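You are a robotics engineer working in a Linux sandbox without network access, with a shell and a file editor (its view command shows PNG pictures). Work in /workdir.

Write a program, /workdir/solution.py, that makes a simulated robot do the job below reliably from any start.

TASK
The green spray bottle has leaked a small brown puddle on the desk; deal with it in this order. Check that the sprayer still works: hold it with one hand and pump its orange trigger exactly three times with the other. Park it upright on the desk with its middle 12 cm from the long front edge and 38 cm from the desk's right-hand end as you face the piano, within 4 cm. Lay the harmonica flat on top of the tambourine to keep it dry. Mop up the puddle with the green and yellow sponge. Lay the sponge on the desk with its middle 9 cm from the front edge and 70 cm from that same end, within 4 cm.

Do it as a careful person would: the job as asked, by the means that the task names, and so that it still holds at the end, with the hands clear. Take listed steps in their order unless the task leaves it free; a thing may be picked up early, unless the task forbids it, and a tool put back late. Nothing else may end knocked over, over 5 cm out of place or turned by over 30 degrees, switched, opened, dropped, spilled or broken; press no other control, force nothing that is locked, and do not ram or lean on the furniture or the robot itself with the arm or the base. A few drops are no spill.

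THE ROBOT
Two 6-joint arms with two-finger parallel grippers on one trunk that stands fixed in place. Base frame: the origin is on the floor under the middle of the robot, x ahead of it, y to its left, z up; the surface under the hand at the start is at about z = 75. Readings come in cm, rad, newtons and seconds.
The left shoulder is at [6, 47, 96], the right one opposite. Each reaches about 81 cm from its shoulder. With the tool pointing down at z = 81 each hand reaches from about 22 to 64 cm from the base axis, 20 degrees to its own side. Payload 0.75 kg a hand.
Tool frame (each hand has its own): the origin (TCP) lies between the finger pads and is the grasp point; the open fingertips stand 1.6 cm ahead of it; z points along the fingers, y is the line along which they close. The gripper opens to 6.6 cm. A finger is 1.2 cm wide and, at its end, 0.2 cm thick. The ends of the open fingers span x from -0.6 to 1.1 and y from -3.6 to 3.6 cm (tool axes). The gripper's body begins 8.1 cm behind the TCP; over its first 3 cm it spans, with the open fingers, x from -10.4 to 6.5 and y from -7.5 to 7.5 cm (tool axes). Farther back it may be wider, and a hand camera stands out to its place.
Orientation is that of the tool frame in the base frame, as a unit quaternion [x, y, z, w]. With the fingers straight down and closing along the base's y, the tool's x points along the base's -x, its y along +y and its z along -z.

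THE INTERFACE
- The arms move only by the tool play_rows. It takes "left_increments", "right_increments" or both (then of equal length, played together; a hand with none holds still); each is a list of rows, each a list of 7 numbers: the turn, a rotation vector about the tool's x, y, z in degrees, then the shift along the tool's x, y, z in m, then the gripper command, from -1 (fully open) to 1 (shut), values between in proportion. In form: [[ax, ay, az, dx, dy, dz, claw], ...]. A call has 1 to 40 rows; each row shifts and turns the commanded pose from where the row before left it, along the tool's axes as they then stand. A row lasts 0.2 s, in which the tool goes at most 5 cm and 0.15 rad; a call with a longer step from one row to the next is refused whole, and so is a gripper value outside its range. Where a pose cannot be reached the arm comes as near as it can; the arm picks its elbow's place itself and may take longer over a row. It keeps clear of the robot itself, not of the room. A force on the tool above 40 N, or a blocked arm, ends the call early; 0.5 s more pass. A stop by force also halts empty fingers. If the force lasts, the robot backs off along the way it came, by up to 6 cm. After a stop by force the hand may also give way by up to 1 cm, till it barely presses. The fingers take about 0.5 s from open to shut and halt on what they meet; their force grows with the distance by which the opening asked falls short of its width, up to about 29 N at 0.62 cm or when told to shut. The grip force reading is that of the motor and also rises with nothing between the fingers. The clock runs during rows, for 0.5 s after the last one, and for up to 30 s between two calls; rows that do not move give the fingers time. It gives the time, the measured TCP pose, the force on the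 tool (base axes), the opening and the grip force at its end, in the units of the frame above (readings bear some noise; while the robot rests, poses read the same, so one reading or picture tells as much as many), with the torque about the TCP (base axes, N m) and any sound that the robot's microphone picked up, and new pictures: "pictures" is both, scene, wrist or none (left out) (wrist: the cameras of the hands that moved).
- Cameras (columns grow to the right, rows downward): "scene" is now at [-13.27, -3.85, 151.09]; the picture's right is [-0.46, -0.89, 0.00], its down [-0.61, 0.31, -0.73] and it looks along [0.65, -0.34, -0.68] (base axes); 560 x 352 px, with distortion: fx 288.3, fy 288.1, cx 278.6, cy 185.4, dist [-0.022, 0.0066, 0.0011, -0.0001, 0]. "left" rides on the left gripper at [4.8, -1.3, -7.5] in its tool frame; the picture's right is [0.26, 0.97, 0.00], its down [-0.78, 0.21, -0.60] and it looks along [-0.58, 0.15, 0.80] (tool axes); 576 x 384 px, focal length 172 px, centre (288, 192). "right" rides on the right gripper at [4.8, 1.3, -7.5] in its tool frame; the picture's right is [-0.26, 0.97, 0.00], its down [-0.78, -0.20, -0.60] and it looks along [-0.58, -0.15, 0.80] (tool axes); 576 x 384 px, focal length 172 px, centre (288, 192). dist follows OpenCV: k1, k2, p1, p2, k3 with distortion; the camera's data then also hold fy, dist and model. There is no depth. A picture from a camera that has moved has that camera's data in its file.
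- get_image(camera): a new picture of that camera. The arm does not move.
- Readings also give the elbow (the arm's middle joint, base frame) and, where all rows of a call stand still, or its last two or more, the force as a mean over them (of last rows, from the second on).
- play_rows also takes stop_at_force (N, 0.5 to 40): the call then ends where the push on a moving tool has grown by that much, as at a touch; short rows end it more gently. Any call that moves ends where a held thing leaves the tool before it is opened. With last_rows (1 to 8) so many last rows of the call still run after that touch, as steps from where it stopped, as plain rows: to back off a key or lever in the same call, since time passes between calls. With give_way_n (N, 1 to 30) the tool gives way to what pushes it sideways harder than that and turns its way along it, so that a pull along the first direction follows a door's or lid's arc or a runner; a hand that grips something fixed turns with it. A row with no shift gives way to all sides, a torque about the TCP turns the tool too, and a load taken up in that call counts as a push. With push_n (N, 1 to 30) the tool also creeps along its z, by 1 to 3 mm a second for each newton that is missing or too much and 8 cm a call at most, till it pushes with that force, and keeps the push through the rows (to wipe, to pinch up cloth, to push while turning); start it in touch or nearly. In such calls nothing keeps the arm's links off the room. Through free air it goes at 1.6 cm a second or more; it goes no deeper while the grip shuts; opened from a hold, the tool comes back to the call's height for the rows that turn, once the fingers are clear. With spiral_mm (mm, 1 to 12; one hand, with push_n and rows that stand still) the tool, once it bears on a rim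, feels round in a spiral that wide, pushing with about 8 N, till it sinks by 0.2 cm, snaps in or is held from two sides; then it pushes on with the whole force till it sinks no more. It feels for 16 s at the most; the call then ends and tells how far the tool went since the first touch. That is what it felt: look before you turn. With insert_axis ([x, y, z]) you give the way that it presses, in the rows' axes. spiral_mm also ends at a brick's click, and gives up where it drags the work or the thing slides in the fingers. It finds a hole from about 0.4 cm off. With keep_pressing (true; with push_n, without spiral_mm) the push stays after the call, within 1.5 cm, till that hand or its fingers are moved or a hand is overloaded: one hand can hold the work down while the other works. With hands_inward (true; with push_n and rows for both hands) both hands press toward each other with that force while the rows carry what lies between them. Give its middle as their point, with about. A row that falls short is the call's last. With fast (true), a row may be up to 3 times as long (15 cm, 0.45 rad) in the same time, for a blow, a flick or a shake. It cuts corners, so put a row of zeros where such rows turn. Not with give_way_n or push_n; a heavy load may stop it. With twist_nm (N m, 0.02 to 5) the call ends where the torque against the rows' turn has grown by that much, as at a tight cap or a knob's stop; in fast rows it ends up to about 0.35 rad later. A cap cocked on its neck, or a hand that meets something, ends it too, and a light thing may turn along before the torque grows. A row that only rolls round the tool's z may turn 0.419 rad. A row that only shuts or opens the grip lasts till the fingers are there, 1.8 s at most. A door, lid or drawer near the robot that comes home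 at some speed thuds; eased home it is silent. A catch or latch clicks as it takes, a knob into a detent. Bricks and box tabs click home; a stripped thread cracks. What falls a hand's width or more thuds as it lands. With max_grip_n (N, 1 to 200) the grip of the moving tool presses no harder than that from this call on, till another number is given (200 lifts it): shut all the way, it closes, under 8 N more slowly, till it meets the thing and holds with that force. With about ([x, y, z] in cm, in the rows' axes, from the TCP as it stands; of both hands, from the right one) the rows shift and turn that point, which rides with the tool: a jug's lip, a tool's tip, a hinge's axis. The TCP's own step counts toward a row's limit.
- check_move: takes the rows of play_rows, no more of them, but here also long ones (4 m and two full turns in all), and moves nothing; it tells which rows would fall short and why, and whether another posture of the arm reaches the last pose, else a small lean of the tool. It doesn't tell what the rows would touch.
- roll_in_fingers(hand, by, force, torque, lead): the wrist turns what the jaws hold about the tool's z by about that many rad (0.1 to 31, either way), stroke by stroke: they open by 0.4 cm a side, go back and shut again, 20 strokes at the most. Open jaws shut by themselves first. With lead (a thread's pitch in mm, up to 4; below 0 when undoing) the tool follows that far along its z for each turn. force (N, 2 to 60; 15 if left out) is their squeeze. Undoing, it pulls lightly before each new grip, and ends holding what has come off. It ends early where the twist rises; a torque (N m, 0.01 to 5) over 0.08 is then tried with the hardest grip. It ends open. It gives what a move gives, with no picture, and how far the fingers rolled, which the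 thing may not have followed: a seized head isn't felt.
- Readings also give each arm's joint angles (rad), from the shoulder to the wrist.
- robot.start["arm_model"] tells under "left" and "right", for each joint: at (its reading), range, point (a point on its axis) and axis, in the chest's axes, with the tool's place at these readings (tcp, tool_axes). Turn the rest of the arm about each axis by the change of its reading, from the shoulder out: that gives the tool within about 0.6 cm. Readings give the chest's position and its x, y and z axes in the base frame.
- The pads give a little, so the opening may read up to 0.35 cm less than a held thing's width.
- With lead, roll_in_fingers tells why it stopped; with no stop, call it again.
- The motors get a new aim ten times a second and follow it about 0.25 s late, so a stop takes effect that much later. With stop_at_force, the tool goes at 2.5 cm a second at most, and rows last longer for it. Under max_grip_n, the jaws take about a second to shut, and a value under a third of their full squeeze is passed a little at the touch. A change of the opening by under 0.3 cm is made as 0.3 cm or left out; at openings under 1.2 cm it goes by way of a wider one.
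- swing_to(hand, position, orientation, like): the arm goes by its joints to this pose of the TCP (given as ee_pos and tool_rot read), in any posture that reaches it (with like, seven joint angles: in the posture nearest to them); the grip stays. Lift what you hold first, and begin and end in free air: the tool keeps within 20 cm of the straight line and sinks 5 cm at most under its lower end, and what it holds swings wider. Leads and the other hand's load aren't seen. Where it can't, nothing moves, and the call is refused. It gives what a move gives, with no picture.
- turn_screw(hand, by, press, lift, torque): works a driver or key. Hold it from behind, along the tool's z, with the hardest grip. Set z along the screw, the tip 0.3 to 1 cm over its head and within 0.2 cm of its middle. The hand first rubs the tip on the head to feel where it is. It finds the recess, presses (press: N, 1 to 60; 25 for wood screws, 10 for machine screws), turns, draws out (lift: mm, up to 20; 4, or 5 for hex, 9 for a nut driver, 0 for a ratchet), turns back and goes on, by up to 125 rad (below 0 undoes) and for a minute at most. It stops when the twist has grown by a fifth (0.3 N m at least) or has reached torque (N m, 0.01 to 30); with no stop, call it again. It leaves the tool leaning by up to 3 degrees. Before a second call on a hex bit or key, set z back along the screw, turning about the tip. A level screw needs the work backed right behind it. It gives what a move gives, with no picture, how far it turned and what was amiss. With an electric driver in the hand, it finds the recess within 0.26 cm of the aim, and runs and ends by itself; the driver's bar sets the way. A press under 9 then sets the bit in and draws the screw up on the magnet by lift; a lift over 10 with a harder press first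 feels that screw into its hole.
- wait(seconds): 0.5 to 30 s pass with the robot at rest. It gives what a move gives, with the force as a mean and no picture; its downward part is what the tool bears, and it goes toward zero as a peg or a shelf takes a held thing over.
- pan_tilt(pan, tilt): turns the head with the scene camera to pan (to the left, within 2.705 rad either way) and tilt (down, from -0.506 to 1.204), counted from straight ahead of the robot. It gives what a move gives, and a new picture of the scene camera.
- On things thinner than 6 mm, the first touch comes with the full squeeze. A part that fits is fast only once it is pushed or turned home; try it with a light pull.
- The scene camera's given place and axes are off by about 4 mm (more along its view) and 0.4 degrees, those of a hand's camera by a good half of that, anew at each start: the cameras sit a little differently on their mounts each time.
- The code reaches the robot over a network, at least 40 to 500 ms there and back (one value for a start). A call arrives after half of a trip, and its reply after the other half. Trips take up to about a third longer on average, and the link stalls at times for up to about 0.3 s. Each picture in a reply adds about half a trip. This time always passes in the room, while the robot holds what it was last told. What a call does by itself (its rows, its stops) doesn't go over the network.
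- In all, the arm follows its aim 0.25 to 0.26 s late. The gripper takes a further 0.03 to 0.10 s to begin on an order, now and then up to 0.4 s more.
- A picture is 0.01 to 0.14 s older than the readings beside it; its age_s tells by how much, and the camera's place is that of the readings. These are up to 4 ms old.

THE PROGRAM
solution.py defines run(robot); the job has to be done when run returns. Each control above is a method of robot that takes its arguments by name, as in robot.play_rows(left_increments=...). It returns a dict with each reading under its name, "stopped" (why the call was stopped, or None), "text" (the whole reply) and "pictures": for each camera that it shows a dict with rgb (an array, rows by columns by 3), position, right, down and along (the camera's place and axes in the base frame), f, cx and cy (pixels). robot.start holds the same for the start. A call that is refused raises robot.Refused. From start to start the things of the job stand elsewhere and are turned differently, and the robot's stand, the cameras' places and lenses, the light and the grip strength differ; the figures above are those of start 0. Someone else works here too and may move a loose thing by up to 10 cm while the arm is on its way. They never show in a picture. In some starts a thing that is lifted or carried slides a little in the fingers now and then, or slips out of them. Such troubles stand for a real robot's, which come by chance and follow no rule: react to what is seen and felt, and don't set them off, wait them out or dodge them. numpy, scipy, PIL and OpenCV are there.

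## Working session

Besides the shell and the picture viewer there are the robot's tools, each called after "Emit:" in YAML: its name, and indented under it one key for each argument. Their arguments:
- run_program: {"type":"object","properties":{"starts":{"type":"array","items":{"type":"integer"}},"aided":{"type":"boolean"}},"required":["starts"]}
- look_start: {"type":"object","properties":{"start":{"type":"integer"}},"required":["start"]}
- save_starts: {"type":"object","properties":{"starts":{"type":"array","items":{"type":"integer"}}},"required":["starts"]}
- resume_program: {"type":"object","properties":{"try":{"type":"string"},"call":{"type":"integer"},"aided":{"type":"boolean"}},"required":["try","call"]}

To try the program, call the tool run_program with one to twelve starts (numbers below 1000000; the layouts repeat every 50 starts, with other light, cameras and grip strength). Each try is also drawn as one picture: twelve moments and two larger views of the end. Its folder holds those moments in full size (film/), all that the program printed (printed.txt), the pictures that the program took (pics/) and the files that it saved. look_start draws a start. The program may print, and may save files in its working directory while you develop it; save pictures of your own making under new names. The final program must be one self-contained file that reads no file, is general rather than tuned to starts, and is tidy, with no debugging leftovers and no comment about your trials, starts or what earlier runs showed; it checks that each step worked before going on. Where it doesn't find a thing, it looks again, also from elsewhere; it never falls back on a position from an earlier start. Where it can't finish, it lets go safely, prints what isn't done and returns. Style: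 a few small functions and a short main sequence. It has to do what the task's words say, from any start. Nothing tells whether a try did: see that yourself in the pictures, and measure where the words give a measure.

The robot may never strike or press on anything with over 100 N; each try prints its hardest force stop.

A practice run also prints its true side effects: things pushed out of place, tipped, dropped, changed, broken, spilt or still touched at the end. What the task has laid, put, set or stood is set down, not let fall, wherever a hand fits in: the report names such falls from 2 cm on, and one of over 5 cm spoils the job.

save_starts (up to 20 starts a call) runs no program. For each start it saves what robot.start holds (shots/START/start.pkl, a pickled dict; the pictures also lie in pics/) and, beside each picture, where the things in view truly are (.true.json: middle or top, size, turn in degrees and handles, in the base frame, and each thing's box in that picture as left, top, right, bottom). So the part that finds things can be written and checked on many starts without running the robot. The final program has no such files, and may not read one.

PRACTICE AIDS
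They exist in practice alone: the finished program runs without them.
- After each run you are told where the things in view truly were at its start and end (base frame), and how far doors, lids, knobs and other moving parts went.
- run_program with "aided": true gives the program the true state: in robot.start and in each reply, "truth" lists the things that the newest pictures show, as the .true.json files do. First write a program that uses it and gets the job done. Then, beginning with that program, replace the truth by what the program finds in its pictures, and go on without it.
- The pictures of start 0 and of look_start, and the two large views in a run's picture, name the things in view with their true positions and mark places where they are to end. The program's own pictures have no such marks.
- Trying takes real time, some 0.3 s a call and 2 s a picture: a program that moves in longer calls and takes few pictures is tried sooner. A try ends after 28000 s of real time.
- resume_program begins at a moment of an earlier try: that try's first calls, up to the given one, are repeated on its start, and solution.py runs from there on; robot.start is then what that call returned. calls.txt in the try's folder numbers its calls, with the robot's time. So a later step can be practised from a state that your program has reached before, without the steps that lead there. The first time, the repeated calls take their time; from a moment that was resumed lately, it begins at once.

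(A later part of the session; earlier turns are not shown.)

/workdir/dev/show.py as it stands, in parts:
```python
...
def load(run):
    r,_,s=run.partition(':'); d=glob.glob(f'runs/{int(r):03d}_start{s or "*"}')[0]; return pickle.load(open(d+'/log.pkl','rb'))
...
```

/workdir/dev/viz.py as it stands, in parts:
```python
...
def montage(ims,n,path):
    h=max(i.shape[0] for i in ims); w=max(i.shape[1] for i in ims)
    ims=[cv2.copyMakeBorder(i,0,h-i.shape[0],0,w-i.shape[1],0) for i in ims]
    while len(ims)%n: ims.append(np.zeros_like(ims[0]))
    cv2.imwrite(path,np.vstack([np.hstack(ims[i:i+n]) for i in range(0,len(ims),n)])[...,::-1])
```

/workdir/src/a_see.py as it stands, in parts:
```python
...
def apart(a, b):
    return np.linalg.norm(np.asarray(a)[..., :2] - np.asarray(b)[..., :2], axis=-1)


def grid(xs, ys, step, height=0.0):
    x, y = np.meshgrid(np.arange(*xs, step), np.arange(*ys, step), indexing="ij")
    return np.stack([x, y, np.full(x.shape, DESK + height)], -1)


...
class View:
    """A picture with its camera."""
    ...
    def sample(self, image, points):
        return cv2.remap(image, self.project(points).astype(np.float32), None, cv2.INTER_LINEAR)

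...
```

Emit:
run_program:
  starts: [28,23,51,53,59,62,65,75,78,66]

```text
start 28: the program ran to its end; ended at 375 s after 190 calls; force stops 0; side effects: none; picture: runs/029_start28/film.png
truly, at the start (base frame, cm): plant mister middle [21.7, -11.2, 86.2], turned -125.0 degrees; desk front strip top [31.5, 50.0, 75.0], turned -90.0 degrees; harmonica middle [38.8, -11.7, 76.0], turned 69.0 degrees; tambourine middle [56.5, -14.7, 77.4], turned -1.0 degrees; sponge middle [36.4, 10.2, 76.6]; lid middle [47.2, -60.8, 96.0], turned -90.0 degrees; water bottle middle [47.2, -60.8, 85.6], turned -90.0 degrees; water jug middle [53.0, -37.0, 82.2], turned 110.0 degrees; wireless headphones middle [56.0, 12.0, 78.7], turned -90.0 degrees; yellow memory stick middle [60.5, 25.0, 75.4], turned -90.0 degrees; blue memory stick middle [60.5, 29.0, 75.4], turned -90.0 degrees
truly, at the end (base frame, cm): plant mister middle [30.6, -29.0, 86.2], turned 76.0 degrees; plant mister trigger middle [29.8, -32.0, 93.0], turned to -0.0 degrees (shut 0.0, open 20.0); desk front strip top [31.5, 50.0, 75.0], turned -90.0 degrees; harmonica middle [55.4, -16.3, 80.9], turned 152.0 degrees; tambourine middle [56.5, -14.7, 77.4], turned -1.0 degrees; sponge middle [27.8, 4.2, 76.6]; water jug middle [53.0, -37.0, 82.2], turned 110.0 degrees; water bottle middle [47.2, -60.8, 85.6], turned -90.0 degrees; mug middle [56.0, 47.0, 79.7], turned -60.0 degrees; blue memory stick middle [60.5, 29.0, 75.4], turned -90.0 degrees; wireless headphones middle [56.0, 12.0, 78.7], turned -90.0 degrees; yellow memory stick middle [60.5, 25.0, 75.4], turned -90.0 degrees
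truly, parts that move: plant mister trigger turns from 0 (shut) to 20 (open) degrees: -0 at the start, -0 to 20 on the way, -0 at the end; c seven piano key turns from 0 (shut) to 2 (open) degrees: -0 at the start, -0 to -0 on the way, -0 at the end; b six piano key turns from 0 (shut) to 2 (open) degrees: -0 at the start, -0 to -0 on the way, -0 at the end; a six piano key turns from 0 (shut) to 2 (open) degrees: -0 at the start, -0 to -0 on the way, -0 at the end; a sharp six piano key turns from 0 (shut) to 2 (open) degrees: -0 at the start, -0 to -0 on the way, -0 at the end
[128 276s] STOPPED stopped in row 2 (left hand): the held thing left the tool; the commanded pose is now the measured one
All done.

start 23: the program ran to its end; ended at 387 s after 195 calls; force stops 0; side effects: none; picture: runs/029_start23/film.png
truly, at the start (base frame, cm): plant mister middle [24.0, -15.1, 86.2], turned -161.0 degrees; plant mister trigger middle [26.9, -14.1, 93.0], turned to -0.0 degrees (shut 0.0, open 20.0); desk front strip top [31.5, 50.0, 75.0], turned -90.0 degrees; harmonica middle [42.0, 0.0, 76.0], turned -90.0 degrees; tambourine middle [55.5, -14.1, 77.4], turned -90.0 degrees; sponge middle [29.2, 16.9, 76.6]; wireless headphones middle [56.0, 12.0, 78.7], turned -90.0 degrees; water jug middle [53.0, -37.0, 82.2], turned 110.0 degrees; yellow memory stick middle [60.5, 25.0, 75.4], turned -90.0 degrees; blue memory stick middle [60.5, 29.0, 75.4], turned -90.0 degrees; lid middle [47.2, -60.8, 96.0], turned -90.0 degrees
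truly, at the end (base frame, cm): plant mister middle [30.2, -28.5, 86.2], turned 75.0 degrees; plant mister trigger middle [29.3, -31.4, 93.0], turned to -0.0 degrees (shut 0.0, open 20.0); desk front strip top [31.5, 50.0, 75.0], turned -90.0 degrees; harmonica middle [53.5, -14.9, 80.9], turned -149.0 degrees; tambourine middle [55.5, -14.1, 77.4], turned -90.0 degrees; sponge middle [28.7, 5.0, 76.6]; water jug middle [53.0, -37.0, 82.2], turned 110.0 degrees; water bottle middle [47.2, -60.8, 85.6], turned -90.0 degrees; mug middle [56.0, 47.0, 79.7], turned -60.0 degrees; wireless headphones middle [56.0, 12.0, 78.7], turned -90.0 degrees; blue memory stick middle [60.5, 29.0, 75.4], turned -90.0 degrees; yellow memory stick middle [60.5, 25.0, 75.4], turned -90.0 degrees
truly, parts that move: plant mister trigger turns from 0 (shut) to 20 (open) degrees: -0 at the start, -0 to 20 on the way, -0 at the end; c seven piano key turns from 0 (shut) to 2 (open) degrees: -0 at the start, -0 to -0 on the way, -0 at the end; b six piano key turns from 0 (shut) to 2 (open) degrees: -0 at the start, -0 to -0 on the way, -0 at the end; a six piano key turns from 0 (shut) to 2 (open) degrees: -0 at the start, -0 to -0 on the way, -0 at the end; a sharp six piano key turns from 0 (shut) to 2 (open) degrees: -0 at the start, -0 to -0 on the way, -0 at the end; g six piano key turns from 0 (shut) to 2 (open) degrees: -0 at the start, -0 to -0 on the way, -0 at the end; f six piano key turns from 0 (shut) to 2 (open) degrees: -0 at the start, -0 to -0 on the way, -0 at the end
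All done.

start 51: the program ran to its end; ended at 422 s after 215 calls; force stops 0; side effects: none; picture: runs/029_start51/film.png
truly, at the start (base frame, cm): plant mister middle [27.9, -2.2, 86.2], turned 8.0 degrees; plant mister trigger middle [24.8, -2.6, 93.0], turned to -0.0 degrees (shut 0.0, open 20.0); desk front strip top [36.5, 55.0, 75.0], turned -90.0 degrees; harmonica middle [46.6, -2.2, 76.0], turned 96.0 degrees; tambourine middle [60.5, -9.0, 77.4], turned -90.0 degrees; sponge middle [26.4, 19.8, 76.6]; water jug middle [58.0, -32.0, 82.2], turned 110.0 degrees; wireless headphones middle [61.0, 17.0, 78.7], turned -90.0 degrees
truly, at the end (base frame, cm): plant mister middle [34.3, -22.8, 86.2], turned 75.0 degrees; plant mister trigger middle [33.5, -25.7, 93.0], turned to -0.0 degrees (shut 0.0, open 20.0); desk front strip top [36.5, 55.0, 75.0], turned -90.0 degrees; harmonica middle [58.5, -10.2, 80.9], turned -138.0 degrees; tambourine middle [60.5, -9.0, 77.4], turned -90.0 degrees; sponge middle [31.7, 11.2, 76.6]; lid middle [52.2, -55.8, 96.0], turned -90.0 degrees; water bottle middle [52.2, -55.8, 85.6], turned -90.0 degrees; water jug middle [58.0, -32.0, 82.2], turned 110.0 degrees; wireless headphones middle [61.0, 17.0, 78.7], turned -90.0 degrees; mug middle [61.0, 52.0, 79.7], turned -60.0 degrees
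truly, parts that move: plant mister trigger turns from 0 (shut) to 20 (open) degrees: -0 at the start, -0 to 20 on the way, -0 at the end; c seven piano key turns from 0 (shut) to 2 (open) degrees: -0 at the start, -0 to -0 on the way, -0 at the end; b six piano key turns from 0 (shut) to 2 (open) degrees: -0 at the start, -0 to -0 on the way, -0 at the end; a six piano key turns from 0 (shut) to 2 (open) degrees: -0 at the start, -0 to -0 on the way, -0 at the end; a sharp six piano key turns from 0 (shut) to 2 (open) degrees: -0 at the start, -0 to -0 on the way, -0 at the end; f six piano key turns from 0 (shut) to 2 (open) degrees: -0 at the start, -0 to -0 on the way, -0 at the end; g six piano key turns from 0 (shut) to 2 (open) degrees: -0 at the start, -0 to -0 on the way, -0 at the end; e six piano key turns from 0 (shut) to 2 (open) degrees: -0 at the start, -0 to -0 on the way, -0 at the end
All done.

start 53: the program ran to its end; ended at 517 s after 214 calls; force stops 0; side effects: none; picture: runs/029_start53/film.png
truly, at the start (base frame, cm): plant mister middle [44.2, -8.6, 86.2], turned 115.0 degrees; plant mister trigger middle [45.5, -11.4, 93.0], turned to -0.0 degrees (shut 0.0, open 20.0); desk front strip top [36.5, 55.0, 75.0], turned -90.0 degrees; harmonica middle [47.7, 9.9, 76.0], turned -98.0 degrees; tambourine middle [62.4, -6.2, 77.4], turned 0.0 degrees; sponge middle [28.3, 13.6, 76.6]; wireless headphones middle [61.0, 17.0, 78.7], turned -90.0 degrees; water jug middle [58.0, -32.0, 82.2], turned 110.0 degrees; yellow memory stick middle [65.5, 30.0, 75.4], turned -90.0 degrees
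truly, at the end (base frame, cm): plant mister middle [34.6, -21.1, 86.2], turned 75.0 degrees; plant mister trigger middle [33.8, -24.1, 93.0], turned to -0.0 degrees (shut 0.0, open 20.0); desk front strip top [36.5, 55.0, 75.0], turned -90.0 degrees; harmonica middle [60.9, -7.6, 80.9], turned 44.0 degrees; tambourine middle [62.4, -6.2, 77.4], turned 0.0 degrees; sponge middle [31.3, 10.8, 76.6]; lid middle [52.2, -55.8, 96.0], turned -90.0 degrees; water bottle middle [52.2, -55.8, 85.6], turned -90.0 degrees; water jug middle [58.0, -32.0, 82.2], turned 110.0 degrees; wireless headphones middle [61.2, 17.1, 78.7], turned -89.0 degrees; mug middle [61.0, 52.0, 79.7], turned -60.0 degrees
truly, parts that move: plant mister trigger turns from 0 (shut) to 20 (open) degrees: -0 at the start, -0 to 20 on the way, -0 at the end; b six piano key turns from 0 (shut) to 2 (open) degrees: -0 at the start, -0 to -0 on the way, -0 at the end; c seven piano key turns from 0 (shut) to 2 (open) degrees: -0 at the start, -0 to -0 on the way, -0 at the end; a six piano key turns from 0 (shut) to 2 (open) degrees: -0 at the start, -0 to -0 on the way, -0 at the end; g six piano key turns from 0 (shut) to 2 (open) degrees: -0 at the start, -0 to -0 on the way, -0 at the end; a sharp six piano key turns from 0 (shut) to 2 (open) degrees: -0 at the start, -0 to -0 on the way, -0 at the end; f six piano key turns from 0 (shut) to 2 (open) degrees: -0 at the start, -0 to -0 on the way, -0 at the end; e six piano key turns from 0 (shut) to 2 (open) degrees: -0 at the start, -0 to -0 on the way, -0 at the end
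All done.

start 59: the program ran to its end; ended at 535 s after 243 calls; force stops 0; side effects: none; picture: runs/029_start59/film.png
truly, at the start (base frame, cm): plant mister middle [30.7, -11.6, 86.2], turned -96.0 degrees; plant mister trigger middle [31.0, -8.5, 93.0], turned to -0.0 degrees (shut 0.0, open 20.0); desk front strip top [36.5, 55.0, 75.0], turned -90.0 degrees; harmonica middle [47.0, 5.0, 76.0], turned -90.0 degrees; tambourine middle [60.5, -9.1, 77.4], turned -90.0 degrees; sponge middle [40.8, 22.3, 76.6]; wireless headphones middle [61.0, 17.0, 78.7], turned -90.0 degrees; water jug middle [58.0, -32.0, 82.2], turned 110.0 degrees; yellow memory stick middle [65.5, 30.0, 75.4], turned -90.0 degrees; blue memory stick middle [65.5, 34.0, 75.4], turned -90.0 degrees; water bottle middle [52.2, -55.8, 85.6], turned -90.0 degrees
truly, at the end (base frame, cm): plant mister middle [34.1, -23.7, 86.2], turned 73.0 degrees; plant mister trigger middle [33.2, -26.6, 93.0], turned to -0.0 degrees (shut 0.0, open 20.0); desk front strip top [36.5, 55.0, 75.0], turned -90.0 degrees; harmonica middle [59.6, -10.1, 80.9], turned 14.0 degrees; tambourine middle [60.5, -9.1, 77.4], turned -90.0 degrees; sponge middle [32.0, 9.9, 76.6]; lid middle [52.2, -55.8, 96.0], turned -90.0 degrees; water bottle middle [52.2, -55.8, 85.6], turned -90.0 degrees; water jug middle [58.0, -32.0, 82.2], turned 110.0 degrees; mug middle [61.0, 52.0, 79.7], turned -60.0 degrees; wireless headphones middle [61.0, 17.0, 78.7], turned -90.0 degrees
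truly, parts that move: plant mister trigger turns from 0 (shut) to 20 (open) degrees: -0 at the start, -0 to 20 on the way, -0 at the end; b six piano key turns from 0 (shut) to 2 (open) degrees: -0 at the start, -0 to -0 on the way, -0 at the end; c seven piano key turns from 0 (shut) to 2 (open) degrees: -0 at the start, -0 to -0 on the way, -0 at the end; a six piano key turns from 0 (shut) to 2 (open) degrees: -0 at the start, -0 to -0 on the way, -0 at the end; a sharp six piano key turns from 0 (shut) to 2 (open) degrees: -0 at the start, -0 to -0 on the way, -0 at the end; g six piano key turns from 0 (shut) to 2 (open) degrees: -0 at the start, -0 to -0 on the way, -0 at the end
All done.

start 62: the program ran to its end; ended at 574 s after 227 calls; force stops 0; side effects: none; picture: runs/029_start62/film.png
truly, at the start (base frame, cm): plant mister middle [43.1, -19.7, 86.2], turned -56.0 degrees; plant mister trigger middle [41.4, -17.2, 93.0], turned to -0.0 degrees (shut 0.0, open 20.0); desk front strip top [36.5, 50.0, 75.0], turned -90.0 degrees; harmonica middle [47.8, 4.9, 76.0], turned 94.0 degrees; tambourine middle [60.5, -14.0, 77.4], turned -90.0 degrees; sponge middle [43.6, 17.0, 76.6]; wireless headphones middle [61.0, 12.0, 78.7], turned -90.0 degrees; water jug middle [58.0, -37.0, 82.2], turned 110.0 degrees; yellow memory stick middle [65.5, 25.0, 75.4], turned -90.0 degrees; blue memory stick middle [65.5, 29.0, 75.4], turned -90.0 degrees; lid middle [52.2, -60.8, 96.0], turned -90.0 degrees; b six piano key middle [81.8, 13.6, 83.8], turned to -0.0 degrees (shut 0.0, open 2.0); a six piano key middle [81.9, 16.1, 83.8], turned to -0.0 degrees (shut 0.0, open 2.0); c seven piano key middle [82.6, 11.4, 83.8], turned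 to -0.0 degrees (shut 0.0, open 2.0); g six piano key middle [82.0, 18.6, 83.8], turned to -0.0 degrees (shut 0.0, open 2.0); f six piano key middle [82.1, 21.1, 83.8], turned to -0.0 degrees (shut 0.0, open 2.0)
truly, at the end (base frame, cm): plant mister middle [33.8, -28.6, 86.2], turned 59.0 degrees; plant mister trigger middle [32.2, -31.2, 93.0], turned to -0.0 degrees (shut 0.0, open 20.0); desk front strip top [36.5, 50.0, 75.0], turned -90.0 degrees; harmonica middle [58.7, -15.3, 80.9], turned 44.0 degrees; tambourine middle [60.9, -14.1, 77.4], turned -90.0 degrees; sponge middle [31.7, 4.0, 76.6]; water jug middle [58.0, -37.0, 82.2], turned 110.0 degrees; water bottle middle [52.2, -60.8, 85.6], turned -90.0 degrees; mug middle [61.0, 47.0, 79.7], turned -60.0 degrees
truly, parts that move: plant mister trigger turns from 0 (shut) to 20 (open) degrees: -0 at the start, -0 to 20 on the way, -0 at the end; b six piano key turns from 0 (shut) to 2 (open) degrees: -0 at the start, -0 to -0 on the way, -0 at the end; a six piano key turns from 0 (shut) to 2 (open) degrees: -0 at the start, -0 to -0 on the way, -0 at the end; c seven piano key turns from 0 (shut) to 2 (open) degrees: -0 at the start, -0 to -0 on the way, -0 at the end; g six piano key turns from 0 (shut) to 2 (open) degrees: -0 at the start, -0 to -0 on the way, -0 at the end; f six piano key turns from 0 (shut) to 2 (open) degrees: -0 at the start, -0 to -0 on the way, -0 at the end; a sharp six piano key turns from 0 (shut) to 2 (open) degrees: -0 at the start, -0 to -0 on the way, -0 at the end
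[86] Trying to lay the harmonica on the tambourine: the right arm was held back.
[102] Trying to lay the harmonica on the tambourine: the right arm was held back.
All done.

start 65: the program ran to its end; ended at 660 s after 201 calls; force stops 0; side effects: none; picture: runs/029_start65/film.png
truly, at the start (base frame, cm): plant mister middle [30.1, -12.5, 86.2], turned -42.0 degrees; plant mister trigger middle [27.8, -10.5, 93.0], turned to -0.0 degrees (shut 0.0, open 20.0); desk front strip top [36.5, 55.0, 75.0], turned -90.0 degrees; harmonica middle [47.0, 5.0, 76.0], turned -90.0 degrees; tambourine middle [60.7, -6.2, 77.4], turned -92.0 degrees; sponge middle [40.1, 32.0, 76.6]; wireless headphones middle [61.0, 17.0, 78.7], turned -90.0 degrees
truly, at the end (base frame, cm): plant mister middle [34.0, -22.5, 86.2], turned 60.0 degrees; plant mister trigger middle [32.4, -25.2, 93.0], turned to -0.0 degrees (shut 0.0, open 20.0); desk front strip top [36.5, 55.0, 75.0], turned -90.0 degrees; harmonica middle [59.0, -7.1, 80.9], turned -134.0 degrees; tambourine middle [62.6, -9.5, 77.4], turned -92.0 degrees; sponge middle [40.1, 32.0, 76.6]; lid middle [52.2, -55.8, 96.0], turned -90.0 degrees; water bottle middle [52.2, -55.8, 85.6], turned -90.0 degrees; water jug middle [58.0, -32.0, 82.2], turned 110.0 degrees; mug middle [61.0, 52.0, 79.7], turned -60.0 degrees; wireless headphones middle [61.0, 17.0, 78.7], turned -90.0 degrees
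truly, parts that move: plant mister trigger turns from 0 (shut) to 20 (open) degrees: -0 at the start, -0 to 20 on the way, -0 at the end; b six piano key turns from 0 (shut) to 2 (open) degrees: -0 at the start, -0 to -0 on the way, -0 at the end; c seven piano key turns from 0 (shut) to 2 (open) degrees: -0 at the start, -0 to -0 on the way, -0 at the end; a six piano key turns from 0 (shut) to 2 (open) degrees: -0 at the start, -0 to -0 on the way, -0 at the end; g six piano key turns from 0 (shut) to 2 (open) degrees: -0 at the start, -0 to -0 on the way, -0 at the end; a sharp six piano key turns from 0 (shut) to 2 (open) degrees: -0 at the start, -0 to -0 on the way, -0 at the end
Trying to lay the harmonica on the tambourine: the harmonica is not to be seen.
Trying to lay the harmonica on the tambourine: the harmonica is not to be seen.
Trying to lay the harmonica on the tambourine: the harmonica is not to be seen.
Trying to lay the harmonica on the tambourine: the harmonica is not to be seen.
Trying to lay the harmonica on the tambourine: the harmonica is not to be seen.
Trying to lay the harmonica on the tambourine: the harmonica is not to be seen.
Trying to lay the harmonica on the tambourine: the harmonica is not to be seen.
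[201] Trying to lay the harmonica on the tambourine: it has been tried often enough.
Not done: lay the harmonica on the tambourine; mop up the puddle; lay the sponge down

start 75: the program ran to its end; ended at 426 s after 219 calls; force stops 0; side effects: none; picture: runs/029_start75/film.png
truly, at the start (base frame, cm): plant mister middle [29.1, -6.8, 86.2], turned 82.0 degrees; plant mister trigger middle [28.7, -9.9, 93.0], turned to -0.0 degrees (shut 0.0, open 20.0); desk front strip top [36.5, 50.0, 75.0], turned -90.0 degrees; harmonica middle [44.8, -12.0, 76.0], turned 67.0 degrees; tambourine middle [60.5, -14.1, 77.4], turned -90.0 degrees; sponge middle [33.1, 16.0, 76.6]; wireless headphones middle [61.0, 12.0, 78.7], turned -90.0 degrees; water jug middle [58.0, -37.0, 82.2], turned 110.0 degrees; yellow memory stick middle [65.5, 25.0, 75.4], turned -90.0 degrees; lid middle [52.2, -60.8, 96.0], turned -90.0 degrees; blue memory stick middle [65.5, 29.0, 75.4], turned -90.0 degrees
truly, at the end (base frame, cm): plant mister middle [33.9, -27.4, 86.2], turned 74.0 degrees; plant mister trigger middle [33.1, -30.4, 93.0], turned to -0.0 degrees (shut 0.0, open 20.0); desk front strip top [36.5, 50.0, 75.0], turned -90.0 degrees; harmonica middle [58.8, -14.9, 80.9], turned 163.0 degrees; tambourine middle [60.5, -14.1, 77.4], turned -90.0 degrees; sponge middle [31.0, 4.1, 76.6]; water jug middle [58.0, -37.0, 82.2], turned 110.0 degrees; water bottle middle [52.2, -60.8, 85.6], turned -90.0 degrees; mug middle [61.0, 47.0, 79.7], turned -60.0 degrees
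truly, parts that move: plant mister trigger turns from 0 (shut) to 20 (open) degrees: -0 at the start, -0 to 20 on the way, -0 at the end; c seven piano key turns from 0 (shut) to 2 (open) degrees: -0 at the start, -0 to -0 on the way, -0 at the end; b six piano key turns from 0 (shut) to 2 (open) degrees: -0 at the start, -0 to -0 on the way, -0 at the end; a six piano key turns from 0 (shut) to 2 (open) degrees: -0 at the start, -0 to -0 on the way, -0 at the end; a sharp six piano key turns from 0 (shut) to 2 (open) degrees: -0 at the start, -0 to -0 on the way, -0 at the end; g six piano key turns from 0 (shut) to 2 (open) degrees: -0 at the start, -0 to -0 on the way, -0 at the end; f six piano key turns from 0 (shut) to 2 (open) degrees: -0 at the start, -0 to -0 on the way, -0 at the end; e six piano key turns from 0 (shut) to 2 (open) degrees: -0 at the start, -0 to -0 on the way, -0 at the end
All done.

start 78: the program ran to its end; ended at 399 s after 200 calls; force stops 0; side effects: none; picture: runs/029_start78/film.png
truly, at the start (base frame, cm): plant mister middle [21.7, -11.2, 86.2], turned -125.0 degrees; plant mister trigger middle [23.4, -8.7, 93.0], turned to -0.0 degrees (shut 0.0, open 20.0); desk front strip top [31.5, 50.0, 75.0], turned -90.0 degrees; harmonica middle [38.8, -11.7, 76.0], turned 69.0 degrees; tambourine middle [56.5, -14.7, 77.4], turned -1.0 degrees; sponge middle [36.4, 10.2, 76.6]; lid middle [47.2, -60.8, 96.0], turned -90.0 degrees; water bottle middle [47.2, -60.8, 85.6], turned -90.0 degrees; water jug middle [53.0, -37.0, 82.2], turned 110.0 degrees; wireless headphones middle [56.0, 12.0, 78.7], turned -90.0 degrees; yellow memory stick middle [60.5, 25.0, 75.4], turned -90.0 degrees; blue memory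 stick middle [60.5, 29.0, 75.4], turned -90.0 degrees
truly, at the end (base frame, cm): plant mister middle [30.4, -29.0, 86.2], turned 75.0 degrees; plant mister trigger middle [29.6, -32.0, 93.0], turned to -0.0 degrees (shut 0.0, open 20.0); desk front strip top [31.5, 50.0, 75.0], turned -90.0 degrees; harmonica middle [55.5, -16.2, 80.9], turned 168.0 degrees; tambourine middle [56.5, -14.7, 77.4], turned -2.0 degrees; sponge middle [27.8, 4.4, 76.6]; lid middle [47.2, -60.8, 96.0], turned -90.0 degrees; water jug middle [53.0, -37.0, 82.2], turned 110.0 degrees; water bottle middle [47.2, -60.8, 85.6], turned -90.0 degrees; mug middle [56.0, 47.0, 79.7], turned -60.0 degrees; blue memory stick middle [60.5, 29.0, 75.4], turned -90.0 degrees; wireless headphones middle [56.0, 12.0, 78.7], turned -90.0 degrees; yellow memory stick middle [60.5, 25.0, 75.4], turned -90.0 degrees
truly, parts that move: plant mister trigger turns from 0 (shut) to 20 (open) degrees: -0 at the start, -0 to 20 on the way, -0 at the end; c seven piano key turns from 0 (shut) to 2 (open) degrees: -0 at the start, -0 to -0 on the way, -0 at the end; b six piano key turns from 0 (shut) to 2 (open) degrees: -0 at the start, -0 to -0 on the way, -0 at the end; a six piano key turns from 0 (shut) to 2 (open) degrees: -0 at the start, -0 to -0 on the way, -0 at the end; f six piano key turns from 0 (shut) to 2 (open) degrees: -0 at the start, -0 to -0 on the way, -0 at the end; g six piano key turns from 0 (shut) to 2 (open) degrees: -0 at the start, -0 to -0 on the way, -0 at the end; e six piano key turns from 0 (shut) to 2 (open) degrees: -0 at the start, -0 to -0 on the way, -0 at the end
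All done.

start 66: the program ran to its end; ended at 381 s after 185 calls; force stops 0; side effects: none; picture: runs/029_start66/film.png
truly, at the start (base frame, cm): plant mister middle [38.0, -29.0, 86.2], turned -103.0 degrees; plant mister trigger middle [38.7, -26.0, 93.0], turned to -0.0 degrees (shut 0.0, open 20.0); desk front strip top [31.5, 45.0, 75.0], turned -90.0 degrees; harmonica middle [35.5, -13.1, 76.0], turned 174.0 degrees; tambourine middle [55.5, -19.0, 77.4], turned -90.0 degrees; sponge middle [39.8, 12.1, 76.6]; wireless headphones middle [56.0, 7.0, 78.7], turned -90.0 degrees; water jug middle [53.0, -42.0, 82.2], turned 110.0 degrees; yellow memory stick middle [60.5, 20.0, 75.4], turned -90.0 degrees; blue memory stick middle [60.5, 24.0, 75.4], turned -90.0 degrees; lid middle [47.2, -65.8, 96.0], turned -90.0 degrees; pencil middle [70.5, -13.5, 75.4], turned -97.0 degrees; b six piano key middle [76.8, 8.6, 83.8], turned to -0.0 degrees (shut 0.0, open 2.0); c seven piano key middle [77.6, 6.4, 83.8], turned to -0.0 degrees (shut 0.0, open 2.0); a six piano key middle [76.9, 11.1, 83.8], turned to -0.0 degrees (shut 0.0, open 2.0); g six piano key middle [77.0, 13.6, 83.8], turned to -0.0 degrees (shut 0.0, open 2.0)
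truly, at the end (base frame, cm): plant mister middle [30.3, -32.7, 86.2], turned 61.0 degrees; plant mister trigger middle [28.8, -35.4, 93.0], turned to -0.0 degrees (shut 0.0, open 20.0); desk front strip top [31.5, 45.0, 75.0], turned -90.0 degrees; harmonica middle [53.9, -19.9, 80.9], turned -179.0 degrees; tambourine middle [55.5, -19.0, 77.4], turned -90.0 degrees; sponge middle [27.1, 0.3, 76.6]; lid middle [47.2, -65.8, 96.0], turned -90.0 degrees; water jug middle [53.0, -42.0, 82.2], turned 110.0 degrees; mug middle [56.0, 42.0, 79.7], turned -60.0 degrees; water bottle middle [47.2, -65.8, 85.6], turned -90.0 degrees; blue memory stick middle [60.5, 24.0, 75.4], turned -90.0 degrees; yellow memory stick middle [60.5, 20.0, 75.4], turned -90.0 degrees
truly, parts that move: plant mister trigger turns from 0 (shut) to 20 (open) degrees: -0 at the start, -0 to 20 on the way, -0 at the end; b six piano key turns from 0 (shut) to 2 (open) degrees: -0 at the start, -0 to -0 on the way, -0 at the end; c seven piano key turns from 0 (shut) to 2 (open) degrees: -0 at the start, -0 to -0 on the way, -0 at the end; a six piano key turns from 0 (shut) to 2 (open) degrees: -0 at the start, -0 to -0 on the way, -0 at the end; g six piano key turns from 0 (shut) to 2 (open) degrees: -0 at the start, -0 to -0 on the way, -0 at the end; a sharp six piano key turns from 0 (shut) to 2 (open) degrees: -0 at the start, -0 to -0 on the way, -0 at the end; f six piano key turns from 0 (shut) to 2 (open) degrees: -0 at the start, -0 to -0 on the way, -0 at the end; e six piano key turns from 0 (shut) to 2 (open) degrees: -0 at the start, -0 to -0 on the way, -0 at the end
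All done.
```

```bash
cd /workdir && grep "fit.*tambourine\|lower r\|lower l" runs/029_start65/notes.txt | cut -c1-140 | head -24; echo; awk -F'[][ ]' '$2>=70 && $2<=135' runs/029_start62/notes.txt | grep -v "plan right slack [0-9]\|slack -inf\|spray\|lens\| reg" | cut -c1-170 | awk '!/plan right/ || c++<6' | head -50
```

```text
[3 17s] fit 3 tambourine [60.17 -6.96 75.  ] [46.  0.  0.] q 0.94
[17 50s]   lower r [ 31.02 -13.93  95.8 ] -> 0.1 lag [ 0.2 -0.   0.8] F [2. 3. 6.] w 6.60 0.10
[60 154s]   lower r [ 35.24 -22.11  95.57] -> 0.67 lag [0.2 0.2 1.4] F [ 7.  5. 22.] w 2.38 22.40
[67 176s] fit 67 tambourine [60.18 -6.94 75.  ] [46.  0.  0.] q 0.94
[80 217s]   lower l [46.93  6.6  76.87] -> -0.23 lag [ 0.  -0.3  0.6] F [-3.  2.  5.] w 4.80 0.00
[99 242s]   lower l [32.76 14.85 76.71] -> 0.41 lag [ 0.5 -0.6  1.5] F [-4.  5. 20.] w 2.73 21.60
[118 290s]   lower r [32.69 10.84 77.05] -> -0.05 lag [-0.2 -0.   0.5] F [-4. -7.  6.] w 4.79 0.10
[124 304s] fit 124 tambourine [ 61.71 -10.33  75.  ] [46.  0.  0.] q 0.82
[132 313s]   lower r [57.71 -9.15 81.42] -> 0.32 lag [0.1 0.3 1.2] F [10.  6.  9.] w 2.75 22.10
[138 330s] fit 138 tambourine [ 62.1  -10.33  75.  ] [21.  0.  0.] q 0.91
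[147 377s] fit 147 tambourine [ 62.1  -10.31  75.  ] [46.  0.  0.] q 0.91
[156 425s] fit 156 tambourine [ 62.09 -10.33  75.  ] [0. 0. 0.] q 0.91
[165 471s] fit 165 tambourine [ 62.1  -10.31  75.  ] [145.   0.   0.] q 0.91
[174 518s] fit 174 tambourine [ 62.1  -10.32  75.  ] [144.   0.   0.] q 0.91
[183 565s] fit 183 tambourine [ 62.1  -10.33  75.  ] [45.  0.  0.] q 0.91
[192 612s] fit 192 tambourine [ 62.1  -10.33  75.  ] [45.  0.  0.] q 0.91
[201 660s] fit 201 tambourine [ 62.1  -10.31  75.  ] [145.   0.   0.] q 0.91

[70 168s]   nudge r [ 34.67 -26.34 103.29] -> True lag [-0.   0.  -0.9] F [ 1.  0. -8.] w 6.57 0.10
[71 171s]   nudge r [ 34.79 -26.24 109.64] -> True lag [ 0.1  0.1 -0.5] F [-4. -2. -9.] w 6.57 0.00
[74 183s] fit 74 tambourine [ 59.53 -13.62  75.  ] [20.  0.  0.] q 0.93
[74 183s] fit 74 harmonica [46.97  5.18 75.  ] [95.  0.  0.] q 0.83
[74 183s] plan right slack -0.57 grip [-2.   0.   2.1] z [ 0.57  0.   -0.82] camhigh 0.57 goal [ 58.33 -14.52  79.8 ] [45.  0.  0.]
[74 183s] stains 80.38
[74 183s] plan right slack -0.21 grip [-2.   0.   2.1] z [ 0.26  0.   -0.97] camhigh 0.26 goal [ 58.33 -14.52  79.8 ] [45.  0.  0.]
[74 183s] plan right slack -0.21 grip [2.  0.  2.1] z [-0.26  0.   -0.97] camhigh 0.26 goal [ 58.33 -14.52  79.8 ] [-135.    0.    0.]
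[74 183s] plan left slack -1.02 grip [2.  0.  2.1] z [-0.26  0.   -0.97] camhigh 0.26 goal [ 32.12 -12.25  75.  ] [90.  0.  0.]
[74 183s] plan right slack -0.57 grip [-2.   0.   2.1] z [ 0.57  0.   -0.82] camhigh -0.57 goal [44.12 -9.25 75.  ] [0. 0. 0.]
[74 183s] fit 74 harmonica [46.97  5.18 75.  ] [95.  0.  0.] q 0.83
[74 183s] plan right slack -0.57 grip [-2.   0.   2.1] z [ 0.57  0.   -0.82] camhigh 0.57 goal [ 58.33 -14.52  79.8 ] [45.  0.  0.]
[77 226s] fit 77 harmonica [47.07  5.18 75.  ] [95.  0.  0.] q 0.89
[78 229s]   jaws r [47.24  2.91 85.47] -> None lag [ 0.  -0.1  0.2] F [-12. -11.   3.] w 4.77 0.10
[79 231s]   approach r [47.31  3.26 82.  ] miss [-0.07 -0.07 -0.4 ] lag [0.2 0.  0.6] F [5. 3. 4.] w 4.77 0.00
[80 231s] fit 80 harmonica [47.12  5.13 75.  ] [95.  0.  0.] q 0.84
[81 233s]   approach r [47.18  3.15 80.26] miss [ 0.1  -0.01  0.14] lag [0.1 0.  0.4] F [1. 1. 4.] w 4.77 0.00
[82 233s] fit 82 harmonica [47.16  5.07 75.  ] [95.  0.  0.] q 0.81
[82 233s]   approach r [47.18  3.15 80.26] miss [ 0.15 -0.07  0.14] lag [0.1 0.  0.4] F [1. 1. 4.] w 4.77 0.00
[86 238s]   lower r [47.52  3.52 78.21] -> 1.11 lag [0.1 0.6 1.6] F [-6. -4. 14.] w 4.77 0.10
[86 238s] TROUBLE the right arm was held back
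[87 240s]   nudge r [46.75  2.64 79.89] -> True lag [-0.7 -0.3 -2.8] F [ 3.  4. -8.] w 4.77 0.10
[90 254s] fit 90 tambourine [ 59.67 -13.64  75.  ] [140.   0.   0.] q 0.93
[90 254s] fit 90 harmonica [46.98  5.17 75.  ] [-85.   0.   0.] q 0.83
[90 254s] plan right slack -0.90 grip [2.  0.  2.1] z [-0.57  0.   -0.82] camhigh 0.57 goal [ 58.47 -14.54  79.8 ] [-135.    0.    0.]
[90 254s] stains 77.62
[90 254s] plan left slack -1.02 grip [-2.   0.   2.1] z [ 0.26  0.   -0.97] camhigh 0.26 goal [ 32.12 -12.25  75.  ] [-90.   0.   0.]
[90 254s] fit 90 harmonica [46.98  5.17 75.  ] [-85.   0.   0.] q 0.83
[93 298s] fit 93 harmonica [47.18  5.17 75.  ] [-85.   0.   0.] q 0.88
[94 301s]   jaws r [47.11  3.33 85.11] -> None lag [-0.1 -0.   0.1] F [-16. -14.   2.] w 4.79 0.00
[95 303s]   approach r [47.09  3.31 82.05] miss [ 0.27 -0.13 -0.45] lag [-0.1  0.1  0.5] F [3. 3. 5.] w 4.79 0.10
[96 303s] fit 96 harmonica [47.16  5.22 75.  ] [-85.   0.   0.] q 0.84
[97 305s]   approach r [47.14  3.17 80.34] miss [0.2  0.06 0.06] lag [-0.1  0.1  0.4] F [3. 4. 5.] w 4.79 0.00
[98 305s] fit 98 harmonica [47.2   5.14 75.  ] [-85.   0.   0.] q 0.82
[98 305s]   approach r [47.14  3.17 80.34] miss [ 0.23 -0.02  0.06] lag [-0.1  0.1  0.4] F [3. 4. 5.] w 4.79 0.00
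[102 310s]   lower r [47.47  3.61 78.36] -> 1.26 lag [-0.2  0.5  1.7] F [-9. -5. 14.] w 4.79 0.00
[102 310s] TROUBLE the right arm was held back
[103 312s]   nudge r [47.12  2.83 80.24] -> True lag [-0.5 -0.2 -2.5] F [21. 19. -8.] w 4.79 0.10
[106 326s] fit 106 tambourine [ 59.8 -13.7  75. ] [-119.    0.    0.] q 0.93
[106 326s] fit 106 harmonica [46.99  5.15 75.  ] [-85.   0.   0.] q 0.82
[106 326s] stains 75.00
[106 326s] plan left slack -1.02 grip [-2.   0.   2.1] z [ 0.26  0.   -0.97] camhigh 0.26 goal [ 32.12 -12.25  75.  ] [-90.   0.   0.]
[106 326s] fit 106 harmonica [46.99  5.15 75.  ] [-85.   0.   0.] q 0.82
[109 370s] fit 109 harmonica [47.02  5.16 75.  ] [-84.   0.   0.] q 0.90
[110 373s]   jaws r [47.03  2.96 85.18] -> None lag [-0.2 -0.   0.1] F [-13. -11.   2.] w 4.79 0.00
[111 374s]   approach r [47.16  3.1  82.06] miss [ 0.05  0.06 -0.46] lag [ 0.  -0.   0.5] F [4. 1. 5.] w 4.79 0.20
[112 374s] fit 112 harmonica [47.08  5.1  75.  ] [-85.   0.   0.] q 0.86
[113 376s]   approach r [47.17  3.08 80.23] miss [0.1  0.02 0.17] lag [ 0.  -0.1  0.3] F [-2. -2.  4.] w 4.79 0.10
[114 376s] fit 114 harmonica [47.11  5.08 75.  ] [-85.   0.   0.] q 0.83
[114 376s]   approach r [47.17  3.08 80.23] miss [0.12 0.   0.17] lag [ 0.  -0.1  0.3] F [-2. -2.  4.] w 4.79 0.10
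```

```bash
cd /workdir && cat > dev/dr.py <<'EOF'
import sys,glob,pickle; sys.path[:0]=['dev','src']
import numpy as np, a_see as S
o=[]
for d in sorted(sum((glob.glob('runs/%03d_start*'%int(r)) for r in sys.argv[1:]),[])):
    st,log,fits=pickle.load(open(d+'/log.pkl','rb')); last=None
    for f in fits:
        if f[1]!='tambourine': continue
        if 'scene' in log[f[0]][2]['pictures']: last=f[5][0][0]
        else: o.append('%s %.1f q%.2f'%(d[5:].replace('_start',':'),S.apart(f[5][0][0],last),f[5][1]))
print(' | '.join(o))
EOF
python dev/dr.py 22 23 25 26 29
cat > dev/edge1.py <<'EOF'
import sys,glob,pickle; sys.path[:0]=['dev','src']
import numpy as np, cv2, a_see as S
from viz import montage
st,log,f=pickle.load(open('runs/027_start25/log.pkl','rb')); g=S.View(st['pictures']['right']).gain
vs=[S.View(l[2]['pictures']['scene']) for l in log if 'scene' in (l[2].get('pictures') or {})]+[S.View(l[2]['pictures']['right'],g) for l in log if 'right' in (l[2].get('pictures') or {})][:2]
G=S.grid((20,42),(-22,0),0.07,2.8)[::-1,::-1]; ims=[]
for v in vs:
    L=np.log(v.rgb[...,1]); m=cv2.medianBlur((L*40).astype(np.uint8),31)/40
    odd=np.abs(L-m).astype(np.float32)
    ims+=[np.clip(v.sample(v.rgb,G)*1.3,0,255).astype(np.uint8)]+[np.dstack([np.clip(v.sample(x,G)*255,0,255).astype(np.uint8)]*3) for x in (v.scores['metal']*.5+.5,v.scores['desk']*.5+.5,odd*2)]
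montage(ims,4,'tmp/a.png')
EOF
python dev/edge1.py
```

```text
022:1 0.3 q0.66 | 022:4 0.5 q0.71 | 022:5 1.2 q0.70 | 022:6 0.4 q0.68 | 022:7 8.2 q0.37 | 022:7 0.7 q0.68 | 022:8 0.2 q0.69 | 023:10 0.2 q0.73 | 023:11 0.3 q0.71 | 023:12 0.3 q0.65 | 023:13 0.5 q0.63 | 023:14 6.2 q0.47 | 023:14 0.2 q0.78 | 023:15 0.7 q0.77 | 023:16 0.7 q0.71 | 025:0 0.7 q0.67 | 025:17 0.3 q0.76 | 025:18 0.1 q0.68 | 025:19 0.3 q0.74 | 025:20 0.3 q0.70 | 025:21 0.3 q0.66 | 025:22 6.5 q0.40 | 025:22 0.3 q0.75 | 025:9 1.2 q0.64 | 026:23 0.4 q0.75 | 026:24 0.2 q0.75 | 026:26 0.3 q0.72 | 026:27 1.3 q0.72 | 026:29 0.1 q0.68 | 029:23 0.3 q0.68 | 029:28 0.4 q0.49 | 029:51 0.3 q0.78 | 029:53 0.3 q0.84 | 029:59 1.1 q0.68 | 029:62 0.2 q0.63 | 029:65 3.7 q0.82 | 029:66 0.2 q0.74 | 029:75 0.3 q0.72 | 029:78 0.1 q0.40
```

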